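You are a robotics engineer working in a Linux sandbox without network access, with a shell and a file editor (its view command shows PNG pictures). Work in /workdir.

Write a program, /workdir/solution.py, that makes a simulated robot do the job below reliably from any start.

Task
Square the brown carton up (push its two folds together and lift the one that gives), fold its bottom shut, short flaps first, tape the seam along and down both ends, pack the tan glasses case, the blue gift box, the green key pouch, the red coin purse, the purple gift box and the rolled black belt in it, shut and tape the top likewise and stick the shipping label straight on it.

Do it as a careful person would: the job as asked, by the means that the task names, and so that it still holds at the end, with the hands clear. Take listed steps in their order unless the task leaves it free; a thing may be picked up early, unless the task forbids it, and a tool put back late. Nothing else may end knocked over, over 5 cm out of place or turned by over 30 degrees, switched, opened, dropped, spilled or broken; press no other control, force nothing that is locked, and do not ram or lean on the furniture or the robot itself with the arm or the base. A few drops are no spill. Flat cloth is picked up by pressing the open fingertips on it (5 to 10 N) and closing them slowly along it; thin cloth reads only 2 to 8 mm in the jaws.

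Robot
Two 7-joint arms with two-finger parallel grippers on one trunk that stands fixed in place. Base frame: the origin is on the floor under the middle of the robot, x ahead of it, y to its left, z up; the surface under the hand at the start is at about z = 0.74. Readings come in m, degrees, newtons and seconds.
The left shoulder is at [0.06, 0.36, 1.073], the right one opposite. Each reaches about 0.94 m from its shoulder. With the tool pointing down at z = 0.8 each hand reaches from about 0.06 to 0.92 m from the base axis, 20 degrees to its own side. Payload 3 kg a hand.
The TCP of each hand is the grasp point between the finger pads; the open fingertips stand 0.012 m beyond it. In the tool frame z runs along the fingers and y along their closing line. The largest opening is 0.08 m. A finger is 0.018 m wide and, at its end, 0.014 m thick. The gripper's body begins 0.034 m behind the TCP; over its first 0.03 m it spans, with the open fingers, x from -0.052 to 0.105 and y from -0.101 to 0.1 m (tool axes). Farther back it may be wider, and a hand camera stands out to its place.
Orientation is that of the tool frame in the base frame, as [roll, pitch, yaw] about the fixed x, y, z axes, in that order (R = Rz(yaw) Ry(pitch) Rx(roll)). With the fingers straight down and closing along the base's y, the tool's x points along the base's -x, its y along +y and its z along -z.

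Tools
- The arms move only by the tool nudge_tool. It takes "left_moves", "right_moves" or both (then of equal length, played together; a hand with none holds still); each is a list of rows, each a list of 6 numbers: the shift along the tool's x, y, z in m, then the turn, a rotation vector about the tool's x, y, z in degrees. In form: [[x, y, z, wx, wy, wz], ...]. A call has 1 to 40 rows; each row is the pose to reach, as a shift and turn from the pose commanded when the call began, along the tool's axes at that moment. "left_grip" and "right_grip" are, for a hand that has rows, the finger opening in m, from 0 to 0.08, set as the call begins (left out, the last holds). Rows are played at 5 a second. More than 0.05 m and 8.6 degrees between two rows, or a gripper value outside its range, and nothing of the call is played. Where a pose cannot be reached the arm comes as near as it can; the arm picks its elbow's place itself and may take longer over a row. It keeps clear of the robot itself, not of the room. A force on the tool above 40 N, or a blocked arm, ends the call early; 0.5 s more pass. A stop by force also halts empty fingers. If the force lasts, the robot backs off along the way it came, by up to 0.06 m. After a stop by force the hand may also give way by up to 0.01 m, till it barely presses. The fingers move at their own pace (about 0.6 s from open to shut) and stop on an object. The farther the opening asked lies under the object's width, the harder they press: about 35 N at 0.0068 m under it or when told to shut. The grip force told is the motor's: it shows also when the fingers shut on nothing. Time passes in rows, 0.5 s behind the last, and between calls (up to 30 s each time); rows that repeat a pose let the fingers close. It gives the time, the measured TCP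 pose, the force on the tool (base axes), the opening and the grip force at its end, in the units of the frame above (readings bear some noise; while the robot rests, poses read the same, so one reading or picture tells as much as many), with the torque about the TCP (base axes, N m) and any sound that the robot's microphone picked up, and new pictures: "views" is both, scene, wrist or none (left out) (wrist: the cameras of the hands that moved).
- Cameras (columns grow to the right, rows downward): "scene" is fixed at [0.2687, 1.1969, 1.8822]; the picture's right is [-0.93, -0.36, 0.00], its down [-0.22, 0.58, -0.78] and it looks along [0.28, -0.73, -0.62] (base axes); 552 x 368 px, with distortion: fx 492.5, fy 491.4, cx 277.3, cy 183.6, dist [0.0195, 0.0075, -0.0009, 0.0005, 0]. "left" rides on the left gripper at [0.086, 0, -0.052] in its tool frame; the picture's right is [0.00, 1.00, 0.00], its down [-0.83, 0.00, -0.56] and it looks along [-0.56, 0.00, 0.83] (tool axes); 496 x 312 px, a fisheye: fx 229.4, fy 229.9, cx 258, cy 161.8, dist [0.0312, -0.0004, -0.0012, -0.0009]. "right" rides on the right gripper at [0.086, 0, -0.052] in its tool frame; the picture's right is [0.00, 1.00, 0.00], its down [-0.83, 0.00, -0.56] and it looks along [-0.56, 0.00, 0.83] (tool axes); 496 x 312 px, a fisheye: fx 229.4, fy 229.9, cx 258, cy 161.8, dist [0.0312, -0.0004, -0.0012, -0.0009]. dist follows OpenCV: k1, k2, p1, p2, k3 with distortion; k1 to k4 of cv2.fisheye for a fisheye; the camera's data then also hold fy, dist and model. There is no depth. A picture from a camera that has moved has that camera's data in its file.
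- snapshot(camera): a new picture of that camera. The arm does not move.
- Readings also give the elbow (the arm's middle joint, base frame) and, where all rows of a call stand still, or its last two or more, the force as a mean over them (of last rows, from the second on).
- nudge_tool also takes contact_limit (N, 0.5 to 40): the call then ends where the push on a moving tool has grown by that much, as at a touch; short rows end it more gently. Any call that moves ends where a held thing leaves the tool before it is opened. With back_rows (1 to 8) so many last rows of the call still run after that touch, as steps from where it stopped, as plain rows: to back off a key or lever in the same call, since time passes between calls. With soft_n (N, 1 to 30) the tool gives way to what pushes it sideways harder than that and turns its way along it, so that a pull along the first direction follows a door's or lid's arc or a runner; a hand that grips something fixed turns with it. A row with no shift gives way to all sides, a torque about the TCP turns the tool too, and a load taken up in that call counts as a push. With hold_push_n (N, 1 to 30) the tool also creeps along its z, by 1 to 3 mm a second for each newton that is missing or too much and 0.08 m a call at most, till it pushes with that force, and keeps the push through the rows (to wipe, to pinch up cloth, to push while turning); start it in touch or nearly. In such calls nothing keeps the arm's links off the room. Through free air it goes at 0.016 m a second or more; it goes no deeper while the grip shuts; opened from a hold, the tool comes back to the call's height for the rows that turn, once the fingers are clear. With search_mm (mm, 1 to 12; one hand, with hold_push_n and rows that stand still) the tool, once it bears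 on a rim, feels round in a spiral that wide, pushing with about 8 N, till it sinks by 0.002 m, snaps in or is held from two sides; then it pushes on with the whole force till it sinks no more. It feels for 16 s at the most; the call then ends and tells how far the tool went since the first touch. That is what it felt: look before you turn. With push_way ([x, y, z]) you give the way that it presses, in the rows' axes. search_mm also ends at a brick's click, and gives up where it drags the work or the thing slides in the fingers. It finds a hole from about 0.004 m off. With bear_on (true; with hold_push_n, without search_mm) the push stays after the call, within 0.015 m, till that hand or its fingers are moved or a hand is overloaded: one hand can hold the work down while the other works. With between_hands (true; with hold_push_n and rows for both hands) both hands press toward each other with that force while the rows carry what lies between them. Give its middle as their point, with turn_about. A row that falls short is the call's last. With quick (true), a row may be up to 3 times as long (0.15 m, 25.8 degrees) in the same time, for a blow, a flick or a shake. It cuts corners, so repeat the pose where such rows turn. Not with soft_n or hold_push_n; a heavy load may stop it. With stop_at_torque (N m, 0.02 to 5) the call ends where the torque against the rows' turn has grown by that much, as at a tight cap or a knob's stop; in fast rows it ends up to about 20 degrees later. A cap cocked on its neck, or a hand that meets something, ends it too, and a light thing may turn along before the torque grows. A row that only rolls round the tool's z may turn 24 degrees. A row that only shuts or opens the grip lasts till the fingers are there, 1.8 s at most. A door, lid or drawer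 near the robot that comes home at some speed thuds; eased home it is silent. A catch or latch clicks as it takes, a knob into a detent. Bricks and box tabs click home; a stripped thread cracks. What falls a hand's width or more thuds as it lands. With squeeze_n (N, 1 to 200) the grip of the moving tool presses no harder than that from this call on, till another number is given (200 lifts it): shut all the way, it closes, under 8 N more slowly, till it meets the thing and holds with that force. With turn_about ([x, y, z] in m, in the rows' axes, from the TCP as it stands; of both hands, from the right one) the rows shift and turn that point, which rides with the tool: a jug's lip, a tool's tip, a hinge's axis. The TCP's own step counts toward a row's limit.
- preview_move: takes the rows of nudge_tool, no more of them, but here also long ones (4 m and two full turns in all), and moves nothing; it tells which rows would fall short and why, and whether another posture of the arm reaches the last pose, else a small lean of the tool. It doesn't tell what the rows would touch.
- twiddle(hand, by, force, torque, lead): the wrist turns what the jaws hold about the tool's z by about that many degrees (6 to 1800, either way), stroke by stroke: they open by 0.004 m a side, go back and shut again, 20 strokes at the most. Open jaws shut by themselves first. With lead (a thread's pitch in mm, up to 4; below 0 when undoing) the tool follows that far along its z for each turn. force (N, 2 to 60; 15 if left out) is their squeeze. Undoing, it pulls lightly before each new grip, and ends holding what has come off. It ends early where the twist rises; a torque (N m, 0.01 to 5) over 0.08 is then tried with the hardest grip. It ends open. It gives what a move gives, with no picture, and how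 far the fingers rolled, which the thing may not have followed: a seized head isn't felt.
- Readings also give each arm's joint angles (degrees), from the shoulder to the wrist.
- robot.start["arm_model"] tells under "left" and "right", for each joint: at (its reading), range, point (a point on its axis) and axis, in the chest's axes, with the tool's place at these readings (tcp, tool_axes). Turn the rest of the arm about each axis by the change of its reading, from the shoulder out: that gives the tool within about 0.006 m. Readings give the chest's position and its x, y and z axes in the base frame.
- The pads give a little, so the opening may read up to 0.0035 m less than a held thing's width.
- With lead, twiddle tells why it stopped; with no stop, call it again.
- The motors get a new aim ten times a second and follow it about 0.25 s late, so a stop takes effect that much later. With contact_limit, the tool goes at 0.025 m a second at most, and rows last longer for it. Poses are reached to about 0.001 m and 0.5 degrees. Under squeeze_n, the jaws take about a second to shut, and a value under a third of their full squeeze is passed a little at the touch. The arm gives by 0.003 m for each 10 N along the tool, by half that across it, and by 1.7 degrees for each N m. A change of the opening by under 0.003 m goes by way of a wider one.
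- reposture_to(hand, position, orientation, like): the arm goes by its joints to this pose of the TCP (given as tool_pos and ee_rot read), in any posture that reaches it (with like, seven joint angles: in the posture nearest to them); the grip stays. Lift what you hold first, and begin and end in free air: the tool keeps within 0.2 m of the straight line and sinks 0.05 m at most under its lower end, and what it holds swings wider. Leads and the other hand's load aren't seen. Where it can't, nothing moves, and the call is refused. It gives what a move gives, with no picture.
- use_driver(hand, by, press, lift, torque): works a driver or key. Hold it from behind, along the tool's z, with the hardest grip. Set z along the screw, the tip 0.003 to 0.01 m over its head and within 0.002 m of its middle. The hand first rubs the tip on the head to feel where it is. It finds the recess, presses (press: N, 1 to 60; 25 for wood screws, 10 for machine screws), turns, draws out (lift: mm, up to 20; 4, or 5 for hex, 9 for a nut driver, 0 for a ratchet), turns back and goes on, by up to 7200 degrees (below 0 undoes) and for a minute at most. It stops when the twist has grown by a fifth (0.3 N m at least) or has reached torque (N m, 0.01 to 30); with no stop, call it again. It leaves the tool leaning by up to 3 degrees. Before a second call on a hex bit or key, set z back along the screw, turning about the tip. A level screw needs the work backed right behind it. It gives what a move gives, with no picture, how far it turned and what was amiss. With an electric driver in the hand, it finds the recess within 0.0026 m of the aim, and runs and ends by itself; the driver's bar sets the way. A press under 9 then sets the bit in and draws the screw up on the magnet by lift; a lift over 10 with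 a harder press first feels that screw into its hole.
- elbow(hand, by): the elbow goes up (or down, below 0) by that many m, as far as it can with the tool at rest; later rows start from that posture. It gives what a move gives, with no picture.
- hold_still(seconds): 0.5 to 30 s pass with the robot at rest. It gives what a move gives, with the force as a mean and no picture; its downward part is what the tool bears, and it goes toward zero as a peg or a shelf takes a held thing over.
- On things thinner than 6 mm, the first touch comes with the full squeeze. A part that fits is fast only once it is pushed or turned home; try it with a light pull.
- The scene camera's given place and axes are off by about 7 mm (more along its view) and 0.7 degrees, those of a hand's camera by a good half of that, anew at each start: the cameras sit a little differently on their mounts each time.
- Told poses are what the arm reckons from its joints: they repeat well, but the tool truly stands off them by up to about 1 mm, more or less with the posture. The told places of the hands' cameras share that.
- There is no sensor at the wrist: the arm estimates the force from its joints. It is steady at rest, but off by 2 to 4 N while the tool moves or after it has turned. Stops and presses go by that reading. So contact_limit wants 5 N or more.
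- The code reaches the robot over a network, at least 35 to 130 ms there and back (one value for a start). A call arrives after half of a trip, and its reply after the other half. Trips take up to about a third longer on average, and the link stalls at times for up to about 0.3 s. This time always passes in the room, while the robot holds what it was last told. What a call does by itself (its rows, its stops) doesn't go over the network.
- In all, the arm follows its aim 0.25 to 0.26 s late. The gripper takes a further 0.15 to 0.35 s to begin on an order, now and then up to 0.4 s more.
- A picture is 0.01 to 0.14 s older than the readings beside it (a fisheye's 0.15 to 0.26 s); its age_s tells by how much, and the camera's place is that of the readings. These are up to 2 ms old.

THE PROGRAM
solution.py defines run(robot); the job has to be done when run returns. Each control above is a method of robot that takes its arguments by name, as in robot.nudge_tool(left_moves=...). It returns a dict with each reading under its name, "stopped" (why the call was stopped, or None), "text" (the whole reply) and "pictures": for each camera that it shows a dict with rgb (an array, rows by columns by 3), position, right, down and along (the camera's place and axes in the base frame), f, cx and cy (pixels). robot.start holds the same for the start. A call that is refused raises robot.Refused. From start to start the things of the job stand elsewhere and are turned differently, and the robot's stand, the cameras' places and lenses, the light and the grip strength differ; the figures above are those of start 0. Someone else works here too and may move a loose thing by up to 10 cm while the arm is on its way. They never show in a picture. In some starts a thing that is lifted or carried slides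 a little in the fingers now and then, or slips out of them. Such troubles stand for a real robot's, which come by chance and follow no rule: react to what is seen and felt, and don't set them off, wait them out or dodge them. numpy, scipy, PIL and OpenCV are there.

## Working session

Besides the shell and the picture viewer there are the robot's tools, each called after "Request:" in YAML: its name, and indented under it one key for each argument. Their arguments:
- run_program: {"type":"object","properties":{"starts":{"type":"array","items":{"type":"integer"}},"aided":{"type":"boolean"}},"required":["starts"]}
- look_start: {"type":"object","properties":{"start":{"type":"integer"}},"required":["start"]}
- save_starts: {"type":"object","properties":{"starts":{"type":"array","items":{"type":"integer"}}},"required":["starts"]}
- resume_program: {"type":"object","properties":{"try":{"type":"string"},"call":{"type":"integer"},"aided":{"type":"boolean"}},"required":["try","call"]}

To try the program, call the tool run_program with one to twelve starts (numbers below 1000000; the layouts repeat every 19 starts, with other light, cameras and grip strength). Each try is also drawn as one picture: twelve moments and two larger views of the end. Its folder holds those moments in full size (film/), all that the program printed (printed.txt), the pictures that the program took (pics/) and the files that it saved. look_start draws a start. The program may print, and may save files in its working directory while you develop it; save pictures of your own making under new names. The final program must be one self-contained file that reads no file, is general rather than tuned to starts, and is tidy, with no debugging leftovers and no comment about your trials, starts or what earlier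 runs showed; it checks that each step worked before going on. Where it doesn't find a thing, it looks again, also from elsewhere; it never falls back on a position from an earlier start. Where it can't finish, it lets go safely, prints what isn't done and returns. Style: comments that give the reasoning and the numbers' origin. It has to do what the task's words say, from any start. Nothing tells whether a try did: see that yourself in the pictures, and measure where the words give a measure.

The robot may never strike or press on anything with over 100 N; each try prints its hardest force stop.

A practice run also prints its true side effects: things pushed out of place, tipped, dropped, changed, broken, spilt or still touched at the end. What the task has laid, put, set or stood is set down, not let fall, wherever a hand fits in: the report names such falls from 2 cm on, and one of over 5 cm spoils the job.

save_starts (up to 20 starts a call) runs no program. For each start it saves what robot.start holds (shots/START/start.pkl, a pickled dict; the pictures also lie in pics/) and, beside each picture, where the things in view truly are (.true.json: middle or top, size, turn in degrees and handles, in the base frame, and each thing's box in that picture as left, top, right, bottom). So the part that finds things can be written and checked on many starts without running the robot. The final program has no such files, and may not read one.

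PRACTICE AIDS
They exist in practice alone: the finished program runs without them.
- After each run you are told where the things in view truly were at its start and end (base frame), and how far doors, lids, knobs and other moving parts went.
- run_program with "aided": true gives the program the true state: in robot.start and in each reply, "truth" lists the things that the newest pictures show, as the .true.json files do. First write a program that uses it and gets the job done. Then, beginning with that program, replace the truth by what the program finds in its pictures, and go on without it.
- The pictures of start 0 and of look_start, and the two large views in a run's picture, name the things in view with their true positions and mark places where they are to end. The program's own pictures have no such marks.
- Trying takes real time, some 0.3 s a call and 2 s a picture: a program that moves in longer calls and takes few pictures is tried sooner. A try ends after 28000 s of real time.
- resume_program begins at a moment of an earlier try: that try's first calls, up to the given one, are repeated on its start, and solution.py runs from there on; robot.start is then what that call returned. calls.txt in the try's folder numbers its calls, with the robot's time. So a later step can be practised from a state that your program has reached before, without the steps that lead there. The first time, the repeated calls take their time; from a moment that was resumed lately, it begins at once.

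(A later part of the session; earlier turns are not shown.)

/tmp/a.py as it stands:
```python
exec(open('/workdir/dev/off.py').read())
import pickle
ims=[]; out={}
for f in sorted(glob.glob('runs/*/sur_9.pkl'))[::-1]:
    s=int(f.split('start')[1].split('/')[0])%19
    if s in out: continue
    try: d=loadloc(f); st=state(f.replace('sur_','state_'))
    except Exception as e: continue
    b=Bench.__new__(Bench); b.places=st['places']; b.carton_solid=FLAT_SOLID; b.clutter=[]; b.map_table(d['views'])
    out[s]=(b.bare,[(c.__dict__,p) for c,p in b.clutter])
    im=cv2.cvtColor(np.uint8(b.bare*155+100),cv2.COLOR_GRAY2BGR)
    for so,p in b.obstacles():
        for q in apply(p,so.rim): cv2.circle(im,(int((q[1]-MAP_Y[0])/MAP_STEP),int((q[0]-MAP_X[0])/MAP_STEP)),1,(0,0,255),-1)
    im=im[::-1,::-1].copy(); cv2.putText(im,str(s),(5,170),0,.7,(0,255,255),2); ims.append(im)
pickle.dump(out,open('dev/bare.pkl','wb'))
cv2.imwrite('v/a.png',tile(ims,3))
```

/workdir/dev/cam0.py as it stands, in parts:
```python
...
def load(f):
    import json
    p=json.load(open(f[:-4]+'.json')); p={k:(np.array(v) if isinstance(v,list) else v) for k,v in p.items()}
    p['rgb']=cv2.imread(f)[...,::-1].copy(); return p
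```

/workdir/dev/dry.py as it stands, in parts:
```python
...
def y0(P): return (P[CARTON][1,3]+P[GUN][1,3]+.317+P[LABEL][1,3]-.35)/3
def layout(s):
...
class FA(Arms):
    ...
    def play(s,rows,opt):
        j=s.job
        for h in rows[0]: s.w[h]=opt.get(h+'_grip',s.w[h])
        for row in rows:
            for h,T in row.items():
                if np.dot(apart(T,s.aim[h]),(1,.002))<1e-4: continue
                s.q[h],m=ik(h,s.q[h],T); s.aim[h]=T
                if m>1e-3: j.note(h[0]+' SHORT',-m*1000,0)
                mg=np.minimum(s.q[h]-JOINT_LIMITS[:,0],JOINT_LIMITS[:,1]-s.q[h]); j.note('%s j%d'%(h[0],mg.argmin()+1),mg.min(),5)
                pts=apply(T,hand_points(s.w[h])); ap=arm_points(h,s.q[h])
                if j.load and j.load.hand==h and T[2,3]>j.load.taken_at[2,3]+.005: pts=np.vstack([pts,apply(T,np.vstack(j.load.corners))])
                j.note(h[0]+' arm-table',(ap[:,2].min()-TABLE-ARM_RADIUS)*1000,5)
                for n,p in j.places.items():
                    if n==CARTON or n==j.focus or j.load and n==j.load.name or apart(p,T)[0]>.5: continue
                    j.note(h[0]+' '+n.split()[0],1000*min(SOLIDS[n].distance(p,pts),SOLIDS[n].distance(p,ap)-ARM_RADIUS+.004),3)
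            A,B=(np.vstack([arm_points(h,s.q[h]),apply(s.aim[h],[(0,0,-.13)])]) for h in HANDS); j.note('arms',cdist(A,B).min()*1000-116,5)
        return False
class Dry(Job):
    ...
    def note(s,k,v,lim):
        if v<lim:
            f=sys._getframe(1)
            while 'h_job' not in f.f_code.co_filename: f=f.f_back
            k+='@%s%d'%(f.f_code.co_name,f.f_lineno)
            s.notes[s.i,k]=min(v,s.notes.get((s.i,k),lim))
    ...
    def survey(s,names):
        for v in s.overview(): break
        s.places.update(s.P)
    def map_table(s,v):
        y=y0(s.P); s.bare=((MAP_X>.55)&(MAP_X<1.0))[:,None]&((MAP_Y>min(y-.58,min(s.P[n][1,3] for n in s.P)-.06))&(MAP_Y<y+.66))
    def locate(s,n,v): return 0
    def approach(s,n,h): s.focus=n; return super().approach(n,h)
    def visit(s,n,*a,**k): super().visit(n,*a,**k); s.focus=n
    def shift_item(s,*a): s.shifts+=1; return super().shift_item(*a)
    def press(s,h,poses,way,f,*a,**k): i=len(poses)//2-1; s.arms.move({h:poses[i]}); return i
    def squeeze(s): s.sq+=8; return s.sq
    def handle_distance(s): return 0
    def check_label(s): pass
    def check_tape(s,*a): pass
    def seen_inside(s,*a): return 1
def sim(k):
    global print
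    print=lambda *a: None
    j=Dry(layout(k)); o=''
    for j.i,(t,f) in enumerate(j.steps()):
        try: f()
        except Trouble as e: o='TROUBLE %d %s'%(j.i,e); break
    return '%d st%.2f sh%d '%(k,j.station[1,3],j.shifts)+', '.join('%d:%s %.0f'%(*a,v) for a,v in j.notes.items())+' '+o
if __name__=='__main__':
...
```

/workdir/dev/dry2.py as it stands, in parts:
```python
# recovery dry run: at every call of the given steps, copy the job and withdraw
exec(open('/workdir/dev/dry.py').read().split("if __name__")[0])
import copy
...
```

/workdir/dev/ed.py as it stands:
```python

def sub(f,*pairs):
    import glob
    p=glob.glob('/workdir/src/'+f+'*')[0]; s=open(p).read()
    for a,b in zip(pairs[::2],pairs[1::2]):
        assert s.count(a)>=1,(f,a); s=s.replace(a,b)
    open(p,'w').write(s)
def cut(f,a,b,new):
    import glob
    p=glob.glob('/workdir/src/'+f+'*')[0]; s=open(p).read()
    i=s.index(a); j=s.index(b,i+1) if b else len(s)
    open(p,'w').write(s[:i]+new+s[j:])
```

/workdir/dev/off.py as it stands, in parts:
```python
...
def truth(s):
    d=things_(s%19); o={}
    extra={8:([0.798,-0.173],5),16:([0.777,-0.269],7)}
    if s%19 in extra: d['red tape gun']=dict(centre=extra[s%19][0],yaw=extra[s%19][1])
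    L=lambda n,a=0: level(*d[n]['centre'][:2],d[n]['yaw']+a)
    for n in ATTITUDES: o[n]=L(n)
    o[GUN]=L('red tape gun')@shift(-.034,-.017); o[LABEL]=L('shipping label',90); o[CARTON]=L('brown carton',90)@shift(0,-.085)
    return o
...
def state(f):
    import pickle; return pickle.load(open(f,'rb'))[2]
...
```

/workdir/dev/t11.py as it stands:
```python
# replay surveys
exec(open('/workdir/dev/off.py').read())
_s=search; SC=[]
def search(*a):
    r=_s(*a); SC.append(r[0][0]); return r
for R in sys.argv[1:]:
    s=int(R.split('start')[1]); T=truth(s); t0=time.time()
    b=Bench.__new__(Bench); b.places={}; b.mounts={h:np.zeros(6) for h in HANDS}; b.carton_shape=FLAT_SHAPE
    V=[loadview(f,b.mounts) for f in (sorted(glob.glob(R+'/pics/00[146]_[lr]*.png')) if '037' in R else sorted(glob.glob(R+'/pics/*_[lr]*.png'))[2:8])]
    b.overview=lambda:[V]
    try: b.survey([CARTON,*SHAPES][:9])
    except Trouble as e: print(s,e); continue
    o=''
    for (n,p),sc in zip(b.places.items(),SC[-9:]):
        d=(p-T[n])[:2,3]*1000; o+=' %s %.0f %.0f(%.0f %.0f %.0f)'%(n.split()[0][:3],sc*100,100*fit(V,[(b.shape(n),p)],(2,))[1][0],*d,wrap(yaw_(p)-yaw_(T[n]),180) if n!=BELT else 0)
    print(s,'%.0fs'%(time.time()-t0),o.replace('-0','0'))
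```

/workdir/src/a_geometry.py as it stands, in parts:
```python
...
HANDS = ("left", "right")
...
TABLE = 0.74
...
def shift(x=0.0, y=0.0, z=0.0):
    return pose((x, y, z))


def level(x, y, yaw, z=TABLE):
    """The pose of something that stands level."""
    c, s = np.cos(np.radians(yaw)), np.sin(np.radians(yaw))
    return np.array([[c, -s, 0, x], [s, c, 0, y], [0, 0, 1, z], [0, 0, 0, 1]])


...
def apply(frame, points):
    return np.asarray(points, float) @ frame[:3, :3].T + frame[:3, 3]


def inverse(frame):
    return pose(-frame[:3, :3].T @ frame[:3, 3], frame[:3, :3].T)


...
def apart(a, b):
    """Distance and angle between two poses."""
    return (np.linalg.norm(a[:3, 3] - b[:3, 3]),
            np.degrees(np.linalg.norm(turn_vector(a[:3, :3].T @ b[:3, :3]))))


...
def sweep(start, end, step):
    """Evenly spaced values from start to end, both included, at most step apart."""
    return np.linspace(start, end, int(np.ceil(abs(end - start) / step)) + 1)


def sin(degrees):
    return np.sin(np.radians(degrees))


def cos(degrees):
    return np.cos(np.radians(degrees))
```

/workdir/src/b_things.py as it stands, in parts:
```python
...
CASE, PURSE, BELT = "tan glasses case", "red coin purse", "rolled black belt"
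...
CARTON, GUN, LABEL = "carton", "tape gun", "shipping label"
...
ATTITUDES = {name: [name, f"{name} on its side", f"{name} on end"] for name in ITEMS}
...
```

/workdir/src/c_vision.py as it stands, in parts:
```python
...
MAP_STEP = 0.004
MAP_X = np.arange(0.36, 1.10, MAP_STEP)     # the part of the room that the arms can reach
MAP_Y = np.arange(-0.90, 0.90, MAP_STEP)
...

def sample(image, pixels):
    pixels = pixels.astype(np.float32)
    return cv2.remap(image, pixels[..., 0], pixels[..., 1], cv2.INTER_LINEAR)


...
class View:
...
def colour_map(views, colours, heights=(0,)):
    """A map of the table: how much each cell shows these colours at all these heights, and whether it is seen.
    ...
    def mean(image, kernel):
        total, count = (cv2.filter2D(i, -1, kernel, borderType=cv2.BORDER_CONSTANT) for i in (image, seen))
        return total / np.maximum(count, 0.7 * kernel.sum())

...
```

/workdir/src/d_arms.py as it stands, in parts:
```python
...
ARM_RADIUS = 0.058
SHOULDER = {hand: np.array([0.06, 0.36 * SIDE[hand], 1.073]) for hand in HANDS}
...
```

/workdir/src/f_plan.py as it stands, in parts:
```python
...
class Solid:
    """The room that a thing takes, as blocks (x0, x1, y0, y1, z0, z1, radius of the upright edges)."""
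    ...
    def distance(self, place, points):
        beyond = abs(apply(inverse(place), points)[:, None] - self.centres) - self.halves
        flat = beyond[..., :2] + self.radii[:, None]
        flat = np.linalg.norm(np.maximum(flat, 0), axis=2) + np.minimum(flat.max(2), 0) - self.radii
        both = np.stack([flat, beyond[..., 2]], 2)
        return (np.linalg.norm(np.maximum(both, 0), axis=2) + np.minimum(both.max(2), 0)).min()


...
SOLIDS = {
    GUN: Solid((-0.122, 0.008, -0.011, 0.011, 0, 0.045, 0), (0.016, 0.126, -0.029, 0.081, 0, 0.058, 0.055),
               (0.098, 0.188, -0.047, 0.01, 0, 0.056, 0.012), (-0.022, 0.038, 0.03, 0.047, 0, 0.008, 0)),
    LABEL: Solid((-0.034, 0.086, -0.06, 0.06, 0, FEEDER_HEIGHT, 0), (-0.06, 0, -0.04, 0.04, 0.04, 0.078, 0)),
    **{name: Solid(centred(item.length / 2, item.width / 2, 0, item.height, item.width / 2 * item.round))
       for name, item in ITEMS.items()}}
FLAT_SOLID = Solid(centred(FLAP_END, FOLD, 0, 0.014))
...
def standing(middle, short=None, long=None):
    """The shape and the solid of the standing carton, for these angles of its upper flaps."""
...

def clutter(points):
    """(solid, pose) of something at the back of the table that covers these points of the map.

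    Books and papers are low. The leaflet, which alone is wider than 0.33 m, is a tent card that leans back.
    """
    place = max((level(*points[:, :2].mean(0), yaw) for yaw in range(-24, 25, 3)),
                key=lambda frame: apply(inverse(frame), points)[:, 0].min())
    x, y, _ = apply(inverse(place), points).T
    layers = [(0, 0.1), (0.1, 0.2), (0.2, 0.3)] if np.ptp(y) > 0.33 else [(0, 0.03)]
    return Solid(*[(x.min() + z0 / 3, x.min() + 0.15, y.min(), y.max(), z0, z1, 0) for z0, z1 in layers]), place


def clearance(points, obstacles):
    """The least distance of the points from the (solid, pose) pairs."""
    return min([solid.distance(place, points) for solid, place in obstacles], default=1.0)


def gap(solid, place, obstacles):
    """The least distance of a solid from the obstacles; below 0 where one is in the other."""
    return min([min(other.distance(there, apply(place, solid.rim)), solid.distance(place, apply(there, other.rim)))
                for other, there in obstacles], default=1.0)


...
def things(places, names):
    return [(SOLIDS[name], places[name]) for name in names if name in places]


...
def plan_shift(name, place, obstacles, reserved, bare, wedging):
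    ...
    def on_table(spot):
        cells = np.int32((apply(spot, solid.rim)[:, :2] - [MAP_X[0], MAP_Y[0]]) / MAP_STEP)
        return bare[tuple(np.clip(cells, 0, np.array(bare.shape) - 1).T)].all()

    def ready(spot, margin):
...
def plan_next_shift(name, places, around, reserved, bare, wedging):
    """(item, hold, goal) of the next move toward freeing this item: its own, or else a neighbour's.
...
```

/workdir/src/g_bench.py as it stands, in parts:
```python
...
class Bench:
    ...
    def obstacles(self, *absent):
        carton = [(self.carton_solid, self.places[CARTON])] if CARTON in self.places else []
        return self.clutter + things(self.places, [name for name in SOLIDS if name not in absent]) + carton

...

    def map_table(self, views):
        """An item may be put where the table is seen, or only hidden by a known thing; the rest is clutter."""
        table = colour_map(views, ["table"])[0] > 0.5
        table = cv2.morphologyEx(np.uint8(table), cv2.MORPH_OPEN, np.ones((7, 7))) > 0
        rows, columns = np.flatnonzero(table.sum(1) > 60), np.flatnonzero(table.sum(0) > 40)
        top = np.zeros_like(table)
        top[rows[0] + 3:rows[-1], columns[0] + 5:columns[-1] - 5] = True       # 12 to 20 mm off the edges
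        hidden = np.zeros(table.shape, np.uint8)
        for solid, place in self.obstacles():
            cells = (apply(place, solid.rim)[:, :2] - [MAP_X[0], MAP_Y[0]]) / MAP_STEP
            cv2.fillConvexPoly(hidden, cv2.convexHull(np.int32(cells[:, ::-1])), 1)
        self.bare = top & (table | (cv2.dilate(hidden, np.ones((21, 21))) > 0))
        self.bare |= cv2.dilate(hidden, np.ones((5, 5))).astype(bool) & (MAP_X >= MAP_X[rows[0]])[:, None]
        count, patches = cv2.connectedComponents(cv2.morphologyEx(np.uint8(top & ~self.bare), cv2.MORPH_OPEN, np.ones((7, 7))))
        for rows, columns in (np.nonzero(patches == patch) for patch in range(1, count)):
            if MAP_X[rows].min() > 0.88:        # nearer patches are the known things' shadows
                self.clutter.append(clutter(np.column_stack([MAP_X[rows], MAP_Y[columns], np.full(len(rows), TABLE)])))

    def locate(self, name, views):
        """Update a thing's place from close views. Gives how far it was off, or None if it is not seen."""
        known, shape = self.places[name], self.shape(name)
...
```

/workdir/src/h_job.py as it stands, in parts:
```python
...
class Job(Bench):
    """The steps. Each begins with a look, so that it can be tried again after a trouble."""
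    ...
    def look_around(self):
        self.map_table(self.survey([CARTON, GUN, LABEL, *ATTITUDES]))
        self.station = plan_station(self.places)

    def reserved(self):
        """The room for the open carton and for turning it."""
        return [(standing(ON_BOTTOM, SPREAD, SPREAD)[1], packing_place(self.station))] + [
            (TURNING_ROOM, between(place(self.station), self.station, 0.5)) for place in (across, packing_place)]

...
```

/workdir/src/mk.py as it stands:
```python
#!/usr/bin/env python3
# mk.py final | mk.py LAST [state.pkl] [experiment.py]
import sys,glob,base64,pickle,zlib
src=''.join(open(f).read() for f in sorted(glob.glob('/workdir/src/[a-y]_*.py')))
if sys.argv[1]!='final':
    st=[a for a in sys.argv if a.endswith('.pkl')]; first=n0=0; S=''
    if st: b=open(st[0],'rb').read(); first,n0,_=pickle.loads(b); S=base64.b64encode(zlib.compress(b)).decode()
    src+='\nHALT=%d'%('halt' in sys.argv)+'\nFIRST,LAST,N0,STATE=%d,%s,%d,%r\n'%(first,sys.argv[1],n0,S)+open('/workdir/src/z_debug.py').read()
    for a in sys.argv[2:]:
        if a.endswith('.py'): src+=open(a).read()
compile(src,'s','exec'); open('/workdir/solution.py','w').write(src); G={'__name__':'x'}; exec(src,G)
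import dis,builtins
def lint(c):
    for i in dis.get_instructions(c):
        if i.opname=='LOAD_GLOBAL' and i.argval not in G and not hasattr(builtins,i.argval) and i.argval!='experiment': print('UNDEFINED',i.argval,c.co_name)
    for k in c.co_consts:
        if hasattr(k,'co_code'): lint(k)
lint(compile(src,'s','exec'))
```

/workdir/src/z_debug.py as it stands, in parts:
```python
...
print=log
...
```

View /workdir/v/a.png

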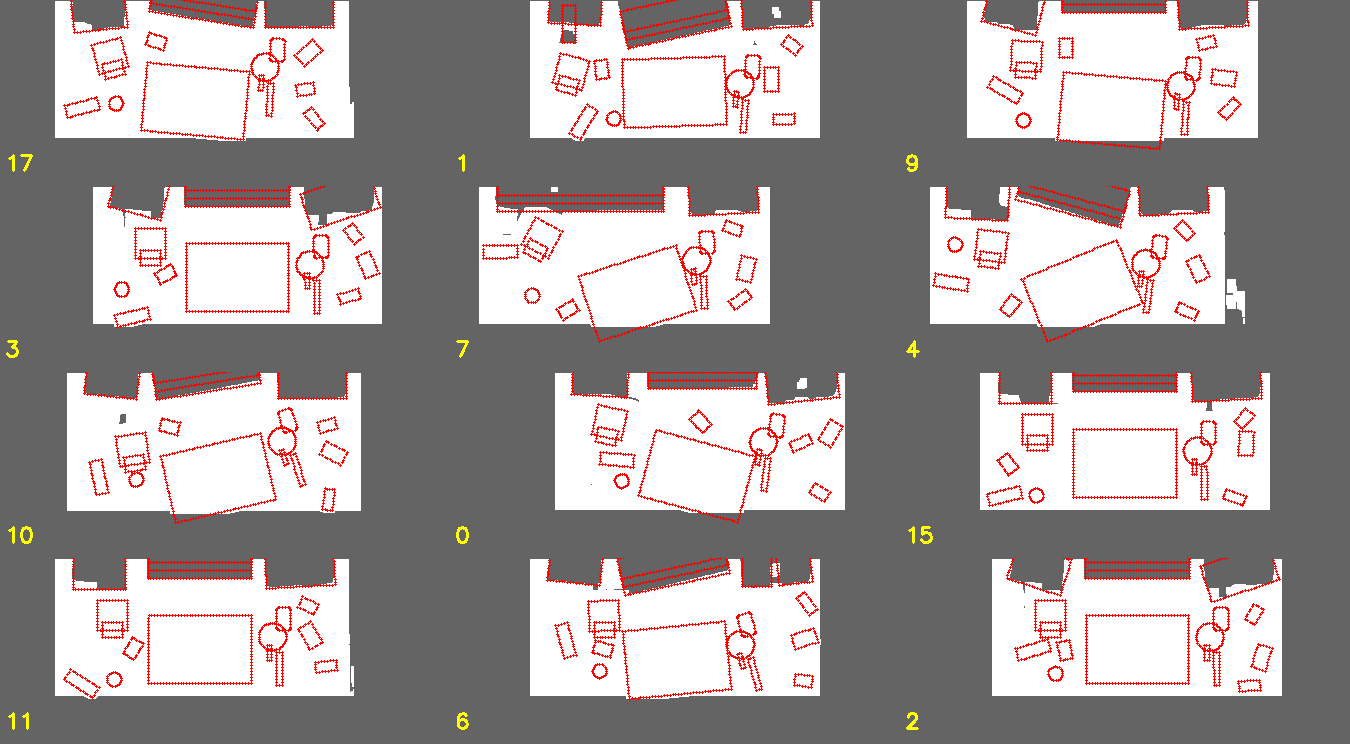

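```bash
cd /workdir && cat > /tmp/e.py <<'E'
exec(open('/workdir/dev/ed.py').read())
cut('g_','    def map_table','    def locate','''    def map_table(self, views):
        """An item may be put where the table is seen, or only hidden by a known thing; the rest is clutter."""
        def patches(mask):      # numbered, without those under 28 mm across
            return cv2.connectedComponents(cv2.morphologyEx(np.uint8(mask), cv2.MORPH_OPEN, np.ones((7, 7))))[1]

        covered = np.zeros((len(MAP_X), len(MAP_Y)), np.uint8)
        for solid, place in self.obstacles():
            cv2.fillConvexPoly(covered, cv2.convexHull(np.column_stack(cells(apply(place, solid.rim))[::-1])), 1)
        seen = patches((colour_map(views, ["table"])[0] > 0.5) | cv2.dilate(covered, np.ones((5, 5))))
        table = seen == seen[cells(self.places[CARTON][:3, 3])]     # the floor has nearly the same colour
        rows, columns = np.flatnonzero(table.sum(1) > 150), np.flatnonzero(table.sum(0) > 40)
        top = np.zeros_like(table)
        top[rows[0] + 3:, columns[0] + 5:columns[-1] - 5] = True    # 12 to 20 mm off the edges
        self.bare = top & (table | (cv2.dilate(covered, np.ones((21, 21))) > 0))
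        self.bare[rows[0]:] |= cv2.dilate(covered, np.ones((5, 5)))[rows[0]:] > 0
        behind = patches(top & ~self.bare & (MAP_X > 0.9)[:, None])
        for rows, columns in (np.nonzero(behind == patch) for patch in set(behind[-1]) - {0}):
            self.clutter.append(clutter(np.column_stack([MAP_X[rows], MAP_Y[columns], np.full(len(rows), TABLE)])))

''')
sub('c_','''def sample(image, pixels):''','''def cells(points):
    """The rows and columns of the map that these points lie in."""
    return tuple(np.int32(np.clip((points[..., k] - axis[0]) / MAP_STEP, 0, len(axis) - 1))
                 for k, axis in enumerate((MAP_X, MAP_Y)))


def sample(image, pixels):''')
sub('f_','''        cells = np.int32((apply(spot, solid.rim)[:, :2] - [MAP_X[0], MAP_Y[0]]) / MAP_STEP)
        return bare[tuple(np.clip(cells, 0, np.array(bare.shape) - 1).T)].all()
''','''        return bare[cells(apply(spot, solid.rim))].all()
''')
s=open('/workdir/dev/dry.py').read()
s=s.replace('''        y=y0(s.P); s.bare=''','''        import pickle; B=pickle.load(open('/workdir/dev/bare.pkl','rb')); k=s.k if s.k in B else sorted(B)[s.k%len(B)]
        for d,p in B[k][1]:
            c=Solid.__new__(Solid); c.__dict__=d; p=shift(0,y0(s.P)-y0(truth(k)))@p
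            while gap(c,p,s.obstacles()[len(s.clutter):])<.01 and s.k!=k: p=shift(.005)@p
            s.clutter.append((c,p))
        if s.k==k: s.bare=B[k][0]; return
        y=y0(s.P); s.bare=''')
s=s.replace("j=Dry(layout(k)); o=''","j=Dry(layout(k)); o=''; j.k=k; j.rng=np.random.default_rng(k); j.victim=j.rng.choice(list(ATTITUDES)) if k>=100 else None")
s=s.replace('''    def locate(s,n,v): return 0''','''    def locate(s,n,v):
        if n!=getattr(s,'victim',0): return 0
        s.victim=None
        for _ in range(99):
            a,d=s.rng.uniform(0,360),s.rng.uniform(.03,.1); T=shift(d*cos(a),d*sin(a))@s.places[n]@level(0,0,s.rng.normal()*10,0)
            r=min(np.hypot(*(T[:3,3]-SHOULDER[h])[:2]) for h in HANDS)
            if gap(SOLIDS[n],T,s.obstacles(n))>.01 and s.bare[cells(apply(T,SOLIDS[n].rim))].all() and r<.91:
                s.places[n]=T; s.notes[s.i,'moved %s'%n.split()[0]]=r*1000; return d
        return 0''')
s=s.replace('''                for n,p in j.places.items():''','''                j.note(h[0]+' clutter',1000*min(clearance(pts,j.clutter),clearance(ap,j.clutter)-ARM_RADIUS),5)
                if CARTON in j.places and j.i not in(3,8): j.note(h[0]+' arm-carton',1000*(j.carton_solid.distance(j.places[CARTON],ap)-ARM_RADIUS),3)
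                for n,p in j.places.items():''')
s=s.replace("return '%d st%.2f sh%d '%(k,j.station[1,3],j.shifts)","return '%d st%.2f t%.0f sh%d '%(k,j.station[1,3],time.process_time()-t0,j.shifts)").replace("    print=lambda *a: None\n","    print=lambda *a: None; t0=time.process_time()\n")
open('/workdir/dev/dry.py','w').write(s)
E
python3 /tmp/e.py && src/mk.py 25 && python3 /tmp/a.py && time OMP_NUM_THREADS=1 python3 dev/dry.py "range(19)" | cut -c1-330
```

```text
0 st-0.00 t22 sh5 1:l shipping@shift_item125 1, 6:arms@fold_long_flaps302 -3, 6:arms@fold_long_flaps305 1, 12:r arm-carton@pack550 -3, 12:r arm-carton@put_down98 -23, 12:r arm-carton@push_along574 -21, 12:r arm-carton@push_along576 -19, 12:r arm-carton@push_along579 -18, 13:r arm-carton@pack550 -2, 13:r arm-carton@put_down98 -22
1 st-0.00 t15 sh5 6:arms@fold_long_flaps302 2, 12:r arm-carton@pack550 -3, 12:r arm-carton@put_down98 -23, 12:r arm-carton@push_along574 -21, 12:r arm-carton@push_along576 -19, 12:r arm-carton@push_along579 -18, 13:l arm-carton@pack550 -2, 13:l arm-carton@put_down98 -22, 13:l arm-carton@push_along574 -19, 13:l arm-carton@push_al
2 st-0.00 t10 sh2 6:arms@fold_long_flaps302 -1, 6:arms@fold_long_flaps305 2, 12:r arm-carton@pack550 -3, 12:r arm-carton@put_down98 -23, 12:r arm-carton@push_along574 -21, 12:r arm-carton@push_along576 -19, 12:r arm-carton@push_along579 -18, 13:l arm-carton@pack550 -2, 13:l arm-carton@put_down98 -22, 13:l arm-carton@push_along57
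3 st-0.00 t13 sh3 6:arms@fold_long_flaps302 0, 6:arms@fold_long_flaps305 4, 12:r arm-carton@pack550 -3, 12:r arm-carton@put_down98 -23, 12:r arm-carton@push_along574 -21, 12:r arm-carton@push_along576 -19, 12:r arm-carton@push_along579 -18, 13:l arm-carton@pack550 -2, 13:l arm-carton@put_down98 -22, 13:l arm-carton@push_along574
4 st0.16 t14 sh3 12:r arm-carton@pack550 -3, 12:r arm-carton@put_down98 -23, 12:r arm-carton@push_along574 -21, 12:r arm-carton@push_along576 -19, 12:r arm-carton@push_along579 -18, 13:l arm-carton@pack550 -2, 13:l arm-carton@put_down98 -22, 13:l arm-carton@push_along574 -19, 13:l arm-carton@push_along576 -17, 13:l arm-carton@pu
5 st0.07 t10 sh2 6:arms@fold_long_flaps302 3, 12:r arm-carton@pack550 -3, 12:r arm-carton@put_down98 -23, 12:r arm-carton@push_along574 -21, 12:r arm-carton@push_along576 -19, 12:r arm-carton@push_along579 -18, 13:l arm-carton@pack550 -2, 13:l arm-carton@put_down98 -22, 13:l arm-carton@push_along574 -19, 13:l arm-carton@push_alo
6 st-0.00 t18 sh3 6:arms@fold_long_flaps302 1, 6:arms@fold_long_flaps305 5, 12:r arm-carton@pack550 -3, 12:r arm-carton@put_down98 -23, 12:r arm-carton@push_along574 -21, 12:r arm-carton@push_along576 -19, 12:r arm-carton@push_along579 -18, 13:l arm-carton@pack550 -2, 13:l arm-carton@put_down98 -22, 13:l arm-carton@push_along574
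7 st0.12 t12 sh2 12:r arm-carton@pack550 -3, 12:r arm-carton@put_down98 -23, 12:r arm-carton@push_along574 -21, 12:r arm-carton@push_along576 -19, 12:r arm-carton@push_along579 -18, 13:l arm-carton@pack550 -2, 13:l arm-carton@put_down98 -22, 13:l arm-carton@push_along574 -19, 13:l arm-carton@push_along576 -17, 13:l arm-carton@pu
8 st0.04 t19 sh3 12:r arm-carton@pack550 -3, 12:r arm-carton@put_down98 -23, 12:r arm-carton@push_along574 -21, 12:r arm-carton@push_along576 -19, 12:r arm-carton@push_along579 -18, 13:l arm-carton@pack550 -2, 13:l arm-carton@put_down98 -22, 13:l arm-carton@push_along574 -19, 13:l arm-carton@push_along576 -17, 13:l arm-carton@pu
9 st0.01 t28 sh5 12:r arm-carton@pack550 -3, 12:r arm-carton@put_down98 -23, 12:r arm-carton@push_along574 -21, 12:r arm-carton@push_along576 -19, 12:r arm-carton@push_along579 -18, 13:l arm-carton@pack550 -2, 13:l arm-carton@put_down98 -22, 13:l arm-carton@push_along574 -19, 13:l arm-carton@push_along576 -17, 13:l arm-carton@pu
10 st-0.00 t13 sh2 6:arms@fold_long_flaps302 1, 6:arms@fold_long_flaps305 5, 12:r arm-carton@pack550 -3, 12:r arm-carton@put_down98 -23, 12:r arm-carton@push_along574 -21, 12:r arm-carton@push_along576 -19, 12:r arm-carton@push_along579 -18, 13:l arm-carton@pack550 -2, 13:l arm-carton@put_down98 -22, 13:l arm-carton@push_along57
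11 st0.03 t14 sh3 6:arms@fold_long_flaps302 -2, 6:arms@fold_long_flaps305 1, 12:r arm-carton@pack550 -3, 12:r arm-carton@put_down98 -23, 12:r arm-carton@push_along574 -21, 12:r arm-carton@push_along576 -19, 12:r arm-carton@push_along579 -18, 13:l arm-carton@pack550 -2, 13:l arm-carton@put_down98 -22, 13:l arm-carton@push_along57
12 st0.03 t16 sh3 12:r arm-carton@pack550 -3, 12:r arm-carton@put_down98 -23, 12:r arm-carton@push_along574 -21, 12:r arm-carton@push_along576 -19, 12:r arm-carton@push_along579 -18, 13:l arm-carton@pack550 -2, 13:l arm-carton@put_down98 -22, 13:l arm-carton@push_along574 -19, 13:l arm-carton@push_along576 -17, 13:l arm-carton@p
13 st0.01 t16 sh3 6:arms@fold_long_flaps302 -1, 6:arms@fold_long_flaps305 2, 12:r arm-carton@pack550 -3, 12:r arm-carton@put_down98 -23, 12:r arm-carton@push_along574 -21, 12:r arm-carton@push_along576 -19, 12:r arm-carton@push_along579 -18, 13:l arm-carton@pack550 -2, 13:l arm-carton@put_down98 -22, 13:l arm-carton@push_along57
14 st0.04 t14 sh2 6:arms@fold_long_flaps302 1, 6:arms@fold_long_flaps305 5, 12:r arm-carton@pack550 -3, 12:r arm-carton@put_down98 -23, 12:r arm-carton@push_along574 -21, 12:r arm-carton@push_along576 -19, 12:r arm-carton@push_along579 -18, 13:l arm-carton@pack550 -2, 13:l arm-carton@put_down98 -22, 13:l arm-carton@push_along574
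15 st-0.00 t9 sh2 6:arms@fold_long_flaps302 -6, 6:arms@fold_long_flaps305 -3, 12:r arm-carton@pack550 -3, 12:r arm-carton@put_down98 -23, 12:r arm-carton@push_along574 -21, 12:r arm-carton@push_along576 -19, 12:r arm-carton@push_along579 -18, 13:l arm-carton@pack550 -2, 13:l arm-carton@put_down98 -22, 13:l arm-carton@push_along5
16 st-0.00 t10 sh1 6:arms@fold_long_flaps302 -4, 6:arms@fold_long_flaps305 -1, 12:r arm-carton@pack550 -3, 12:r arm-carton@put_down98 -23, 12:r arm-carton@push_along574 -21, 12:r arm-carton@push_along576 -19, 12:r arm-carton@push_along579 -18, 13:l arm-carton@pack550 -2, 13:l arm-carton@put_down98 -22, 13:l arm-carton@push_along
17 st0.05 t10 sh2 12:r arm-carton@pack550 -3, 12:r arm-carton@put_down98 -23, 12:r arm-carton@push_along574 -21, 12:r arm-carton@push_along576 -19, 12:r arm-carton@push_along579 -18, 13:l arm-carton@pack550 -2, 13:l arm-carton@put_down98 -22, 13:l arm-carton@push_along574 -19, 13:l arm-carton@push_along576 -17, 13:l arm-carton@p
18 st-0.00 t8 sh1 6:arms@fold_long_flaps302 -6, 6:arms@fold_long_flaps305 -3, 12:r arm-carton@pack550 -3, 12:r arm-carton@put_down98 -23, 12:r arm-carton@push_along574 -21, 12:r arm-carton@push_along576 -19, 12:r arm-carton@push_along579 -18, 13:l arm-carton@pack550 -2, 13:l arm-carton@put_down98 -22, 13:l arm-carton@push_along5
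real	2m19.001s
user	4m31.537s
sys	0m0.233s
```

View /workdir/v/a.png

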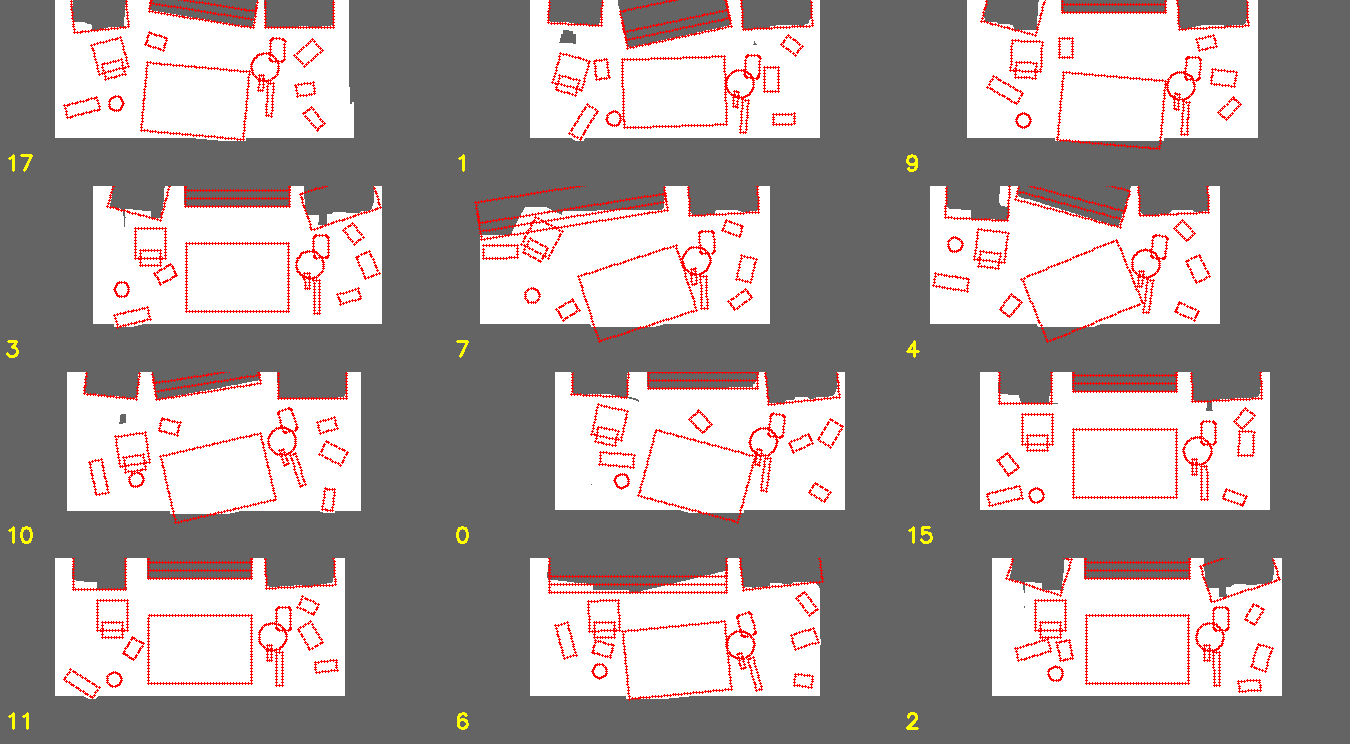

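```bash
cd /workdir && cat > /tmp/e.py <<'E'
exec(open('/workdir/dev/ed.py').read())
cut('g_','    def map_table','    def locate','''    def map_table(self, views):
        """An item may be put where the table is seen, or only hidden by one of the known things."""
        covered = np.zeros((len(MAP_X), len(MAP_Y)), np.uint8)
        for solid, place in self.obstacles():
            cv2.fillConvexPoly(covered, cv2.convexHull(np.column_stack(cells(apply(place, solid.rim))[::-1])), 1)
        beside, behind = (cv2.dilate(covered, np.ones((size, size))) > 0 for size in (5, 21))
        seen = patches((colour_map(views, ["table"])[0] > 0.5) | beside)
        table = seen == seen[cells(self.places[CARTON][:3, 3])]     # the floor has nearly the same colour
        rows, columns = np.flatnonzero(table.sum(1) > 150), np.flatnonzero(table.sum(0) > 40)
        top = np.zeros_like(table)
        top[rows[0] + 3:, columns[0] + 5:columns[-1] - 5] = True    # 12 to 20 mm off the edges
        self.bare = top & ((seen > 0) | behind)
        self.bare[rows[0]:] |= beside[rows[0]:]

    def find_leaflet(self, views):
        """Of all that lies along the back of the table only the leaflet is tall. It is the one wide white thing."""
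        white = patches((colour_map(views, ["white", "grey"])[0] > 0.5) & ~self.bare & (MAP_X > 0.88)[:, None])
        for rows, columns in (np.nonzero(white == patch) for patch in set(white[-1]) - {0}):
            if np.ptp(MAP_Y[columns]) > 0.33:
                self.leaflet = [tent_card(np.column_stack([MAP_X[rows], MAP_Y[columns], np.full(len(rows), TABLE)]))]

''')
sub('g_','self.clutter','self.leaflet')
cut('f_','def clutter(','def clearance(','''def tent_card(points):
    """(solid, pose) of a card that leans back by about 20 degrees and covers these points of the map."""
    place = max((level(*points[:, :2].mean(0), yaw) for yaw in range(-24, 25, 2)),
                key=lambda frame: apply(inverse(frame), points)[:, 0].min())
    x, y, _ = apply(inverse(place), points).T
    return Solid(*[(x.min() + z / 3, x.min() + 0.15, y.min(), y.max(), z, z + 0.06, 0) for z in sweep(0, 0.24, 0.06)]), place


''')
sub('c_','''def sample(image, pixels):''','''def patches(mask):
    """The connected parts of a map, numbered from 1; what is under 28 mm across is left out."""
    return cv2.connectedComponents(cv2.morphologyEx(np.uint8(mask), cv2.MORPH_OPEN, np.ones((7, 7))))[1]


def sample(image, pixels):''')
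sub('h_','''        self.map_table(self.survey([CARTON, GUN, LABEL, *ATTITUDES]))
''','''        views = self.survey([CARTON, GUN, LABEL, *ATTITUDES])
        self.map_table(views)
        self.find_leaflet(views)
''')
s=open('/workdir/dev/dry.py').read()
s=s.replace('clutter','leaflet').replace("if CARTON in j.places and j.i not in(3,8):","if CARTON in j.places and j.i not in(3,8) and not (12<=j.i<=17 and apart(T,j.places[CARTON])[0]<.13):").replace("    def check_label(s)","    def find_leaflet(s,v): pass\n    def check_label(s)").replace("*1000-116,5)","*1000-116,5 if j.i!=6 else -7)")
open('/workdir/dev/dry.py','w').write(s)
E
python3 /tmp/e.py && src/mk.py 25 && sed -i "s/b.clutter/b.leaflet/g; s/b.map_table(d\['views'\])/b.map_table(d['views']); b.find_leaflet(d['views'])/" /tmp/a.py && cp /tmp/a.py dev/t11.py && python3 /tmp/a.py && time OMP_NUM_THREADS=1 python3 dev/dry.py "range(19)" | cut -c1-330
```

```text
0 st-0.00 t22 sh5 1:l shipping@shift_item127 1 
1 st-0.00 t13 sh5 17:l arm-carton@pick88 -3 
2 st-0.00 t11 sh2  
3 st-0.00 t12 sh3  
4 st0.16 t11 sh3  
5 st0.07 t9 sh2  
6 st-0.00 t13 sh3  
7 st0.12 t10 sh2  
8 st0.04 t16 sh3  
9 st0.01 t28 sh5  
10 st-0.00 t12 sh2 17:l shipping@pick96 0 
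11 st0.03 t11 sh3  
12 st0.03 t13 sh3  
13 st0.01 t14 sh3  
14 st0.04 t12 sh2  
15 st-0.00 t11 sh2  
16 st-0.00 t12 sh1  
17 st0.05 t14 sh2  
18 st-0.00 t12 sh1  
real	2m13.333s
user	4m19.252s
sys	0m0.308s
```

View /workdir/v/a.png

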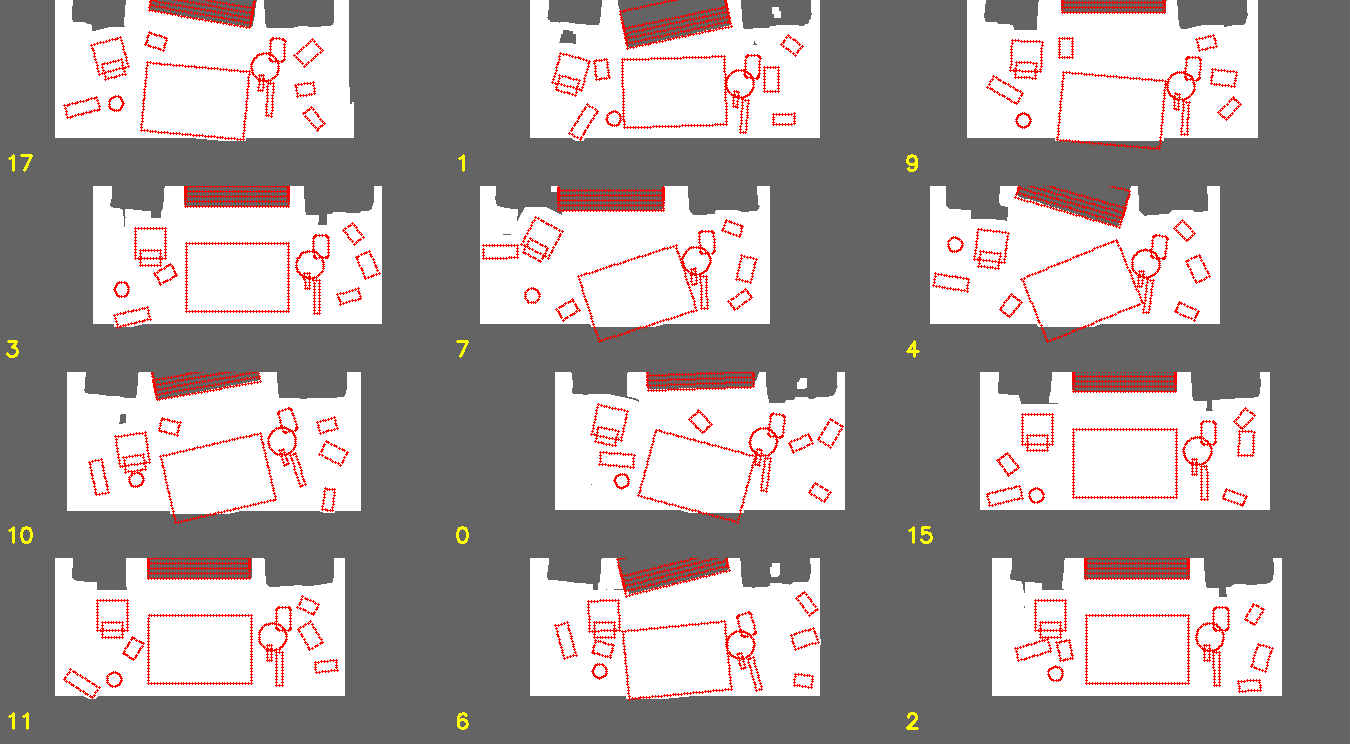

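```bash
cd /workdir; time OMP_NUM_THREADS=1 python3 dev/dry.py "range(100,140)" | cut -c1-260
```

```text
100 st0.08 t11 sh0 12:moved blue 619 
101 st0.09 t13 sh2 1:r j4@make_room185 3, 13:moved red 711 
102 st-0.00 t15 sh3 15:moved tan 651 
103 st-0.00 t19 sh4 16:moved purple 850 
104 st0.15 t11 sh2 12:moved blue 800 
105 st0.01 t14 sh3 13:moved red 748, 13:l j4@approach78 5 
106 st0.16 t12 sh4 16:moved purple 825 
107 st0.04 t11 sh1 14:moved green 564 
108 st0.06 t10 sh1 14:moved green 565 
109 st-0.00 t14 sh3 16:moved purple 832 
110 st0.13 t11 sh2 1:r j4@make_room185 0, 1:r SHORT@make_room185 -7, 16:moved purple 779 
111 st-0.00 t11 sh2 15:moved tan 646 
112 st-0.00 t14 sh3 13:moved red 745, 13:l j4@approach78 4 
113 st-0.00 t15 sh2 13:moved red 598 
114 st0.04 t10 sh3 14:moved green 734 
115 st0.04 t10 sh2 16:moved purple 633 
116 st-0.00 t15 sh4 1:moved red 786, 13:l j7@pack542 5 
117 st0.09 t10 sh2 14:moved green 655 
118 st0.10 t11 sh2 15:moved tan 619 
119 st0.11 t13 sh4 15:moved tan 668 
120 st0.08 t10 sh2 13:moved red 590 
121 st0.01 t9 sh1 13:moved red 548 
122 st0.07 t11 sh3 17:moved rolled 673 
123 st0.03 t10 sh2 14:moved green 596 
124 st0.04 t12 sh4 16:r j7@pack542 4, 17:moved rolled 586 
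125 st0.08 t8 sh1 15:moved tan 705 
126 st-0.00 t11 sh3 1:moved red 703 
127 st-0.00 t13 sh3 16:moved purple 592 
128 st0.03 t8 sh1 12:moved blue 731 
129 st-0.00 t10 sh3 6:arms@fold_long_flaps304 -10, 16:moved purple 891, 16:r j7@pack542 4 
130 st-0.00 t11 sh4 12:moved blue 747 
131 st0.01 t10 sh4 15:moved tan 681 
132 st-0.00 t9 sh2 17:moved rolled 662 
133 st0.09 t10 sh2 16:moved purple 808 
134 st0.11 t13 sh4 12:moved blue 691 
135 st-0.00 t9 sh2 15:moved tan 840 
136 st-0.00 t9 sh3 17:moved rolled 635 
137 st0.10 t8 sh2 13:l arm-carton@pick88 1, 15:moved tan 701 
138 st-0.00 t8 sh2 16:moved purple 882 
139 st-0.00 t8 sh2 15:moved tan 592 
real	3m46.040s
user	7m25.258s
sys	0m0.491s
```

```bash
cd /workdir && cat > /tmp/a.py <<'E'
exec(open('/workdir/dev/off.py').read())
for f in ('state_218','state_23'):
  st=state('runs/064_start169/%s.pkl'%f)
  P=st['places']
  b=Job.__new__(Job); b.places=P; b.leaflet=[]; b.station=st['station']; b.carton_solid=standing(st['middle'],st['short'],st['long'])[1] if '218' in f else FLAT_SOLID
  t=time.time(); r=plan_next_shift(PURSE,P,b.obstacles,b.obstacles()[-1:] if '218' in f else b.reserved(),st['bare'],set()); print(r and (r[0],(P[r[0]]@r[1].tool).round(2),r[2][:2,3]),time.time()-t)
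E
python3 /tmp/a.py; src/mk.py 25
```

```text
None 11.714163541793823
('red coin purse', array([[ 0.67,  0.01,  0.74,  0.95],
       [-0.29, -0.92,  0.27,  0.34],
       [ 0.68, -0.39, -0.62,  0.78],
       [ 0.  ,  0.  ,  0.  ,  1.  ]]), array([0.82691729, 0.29058782])) 1.2895221710205078
```

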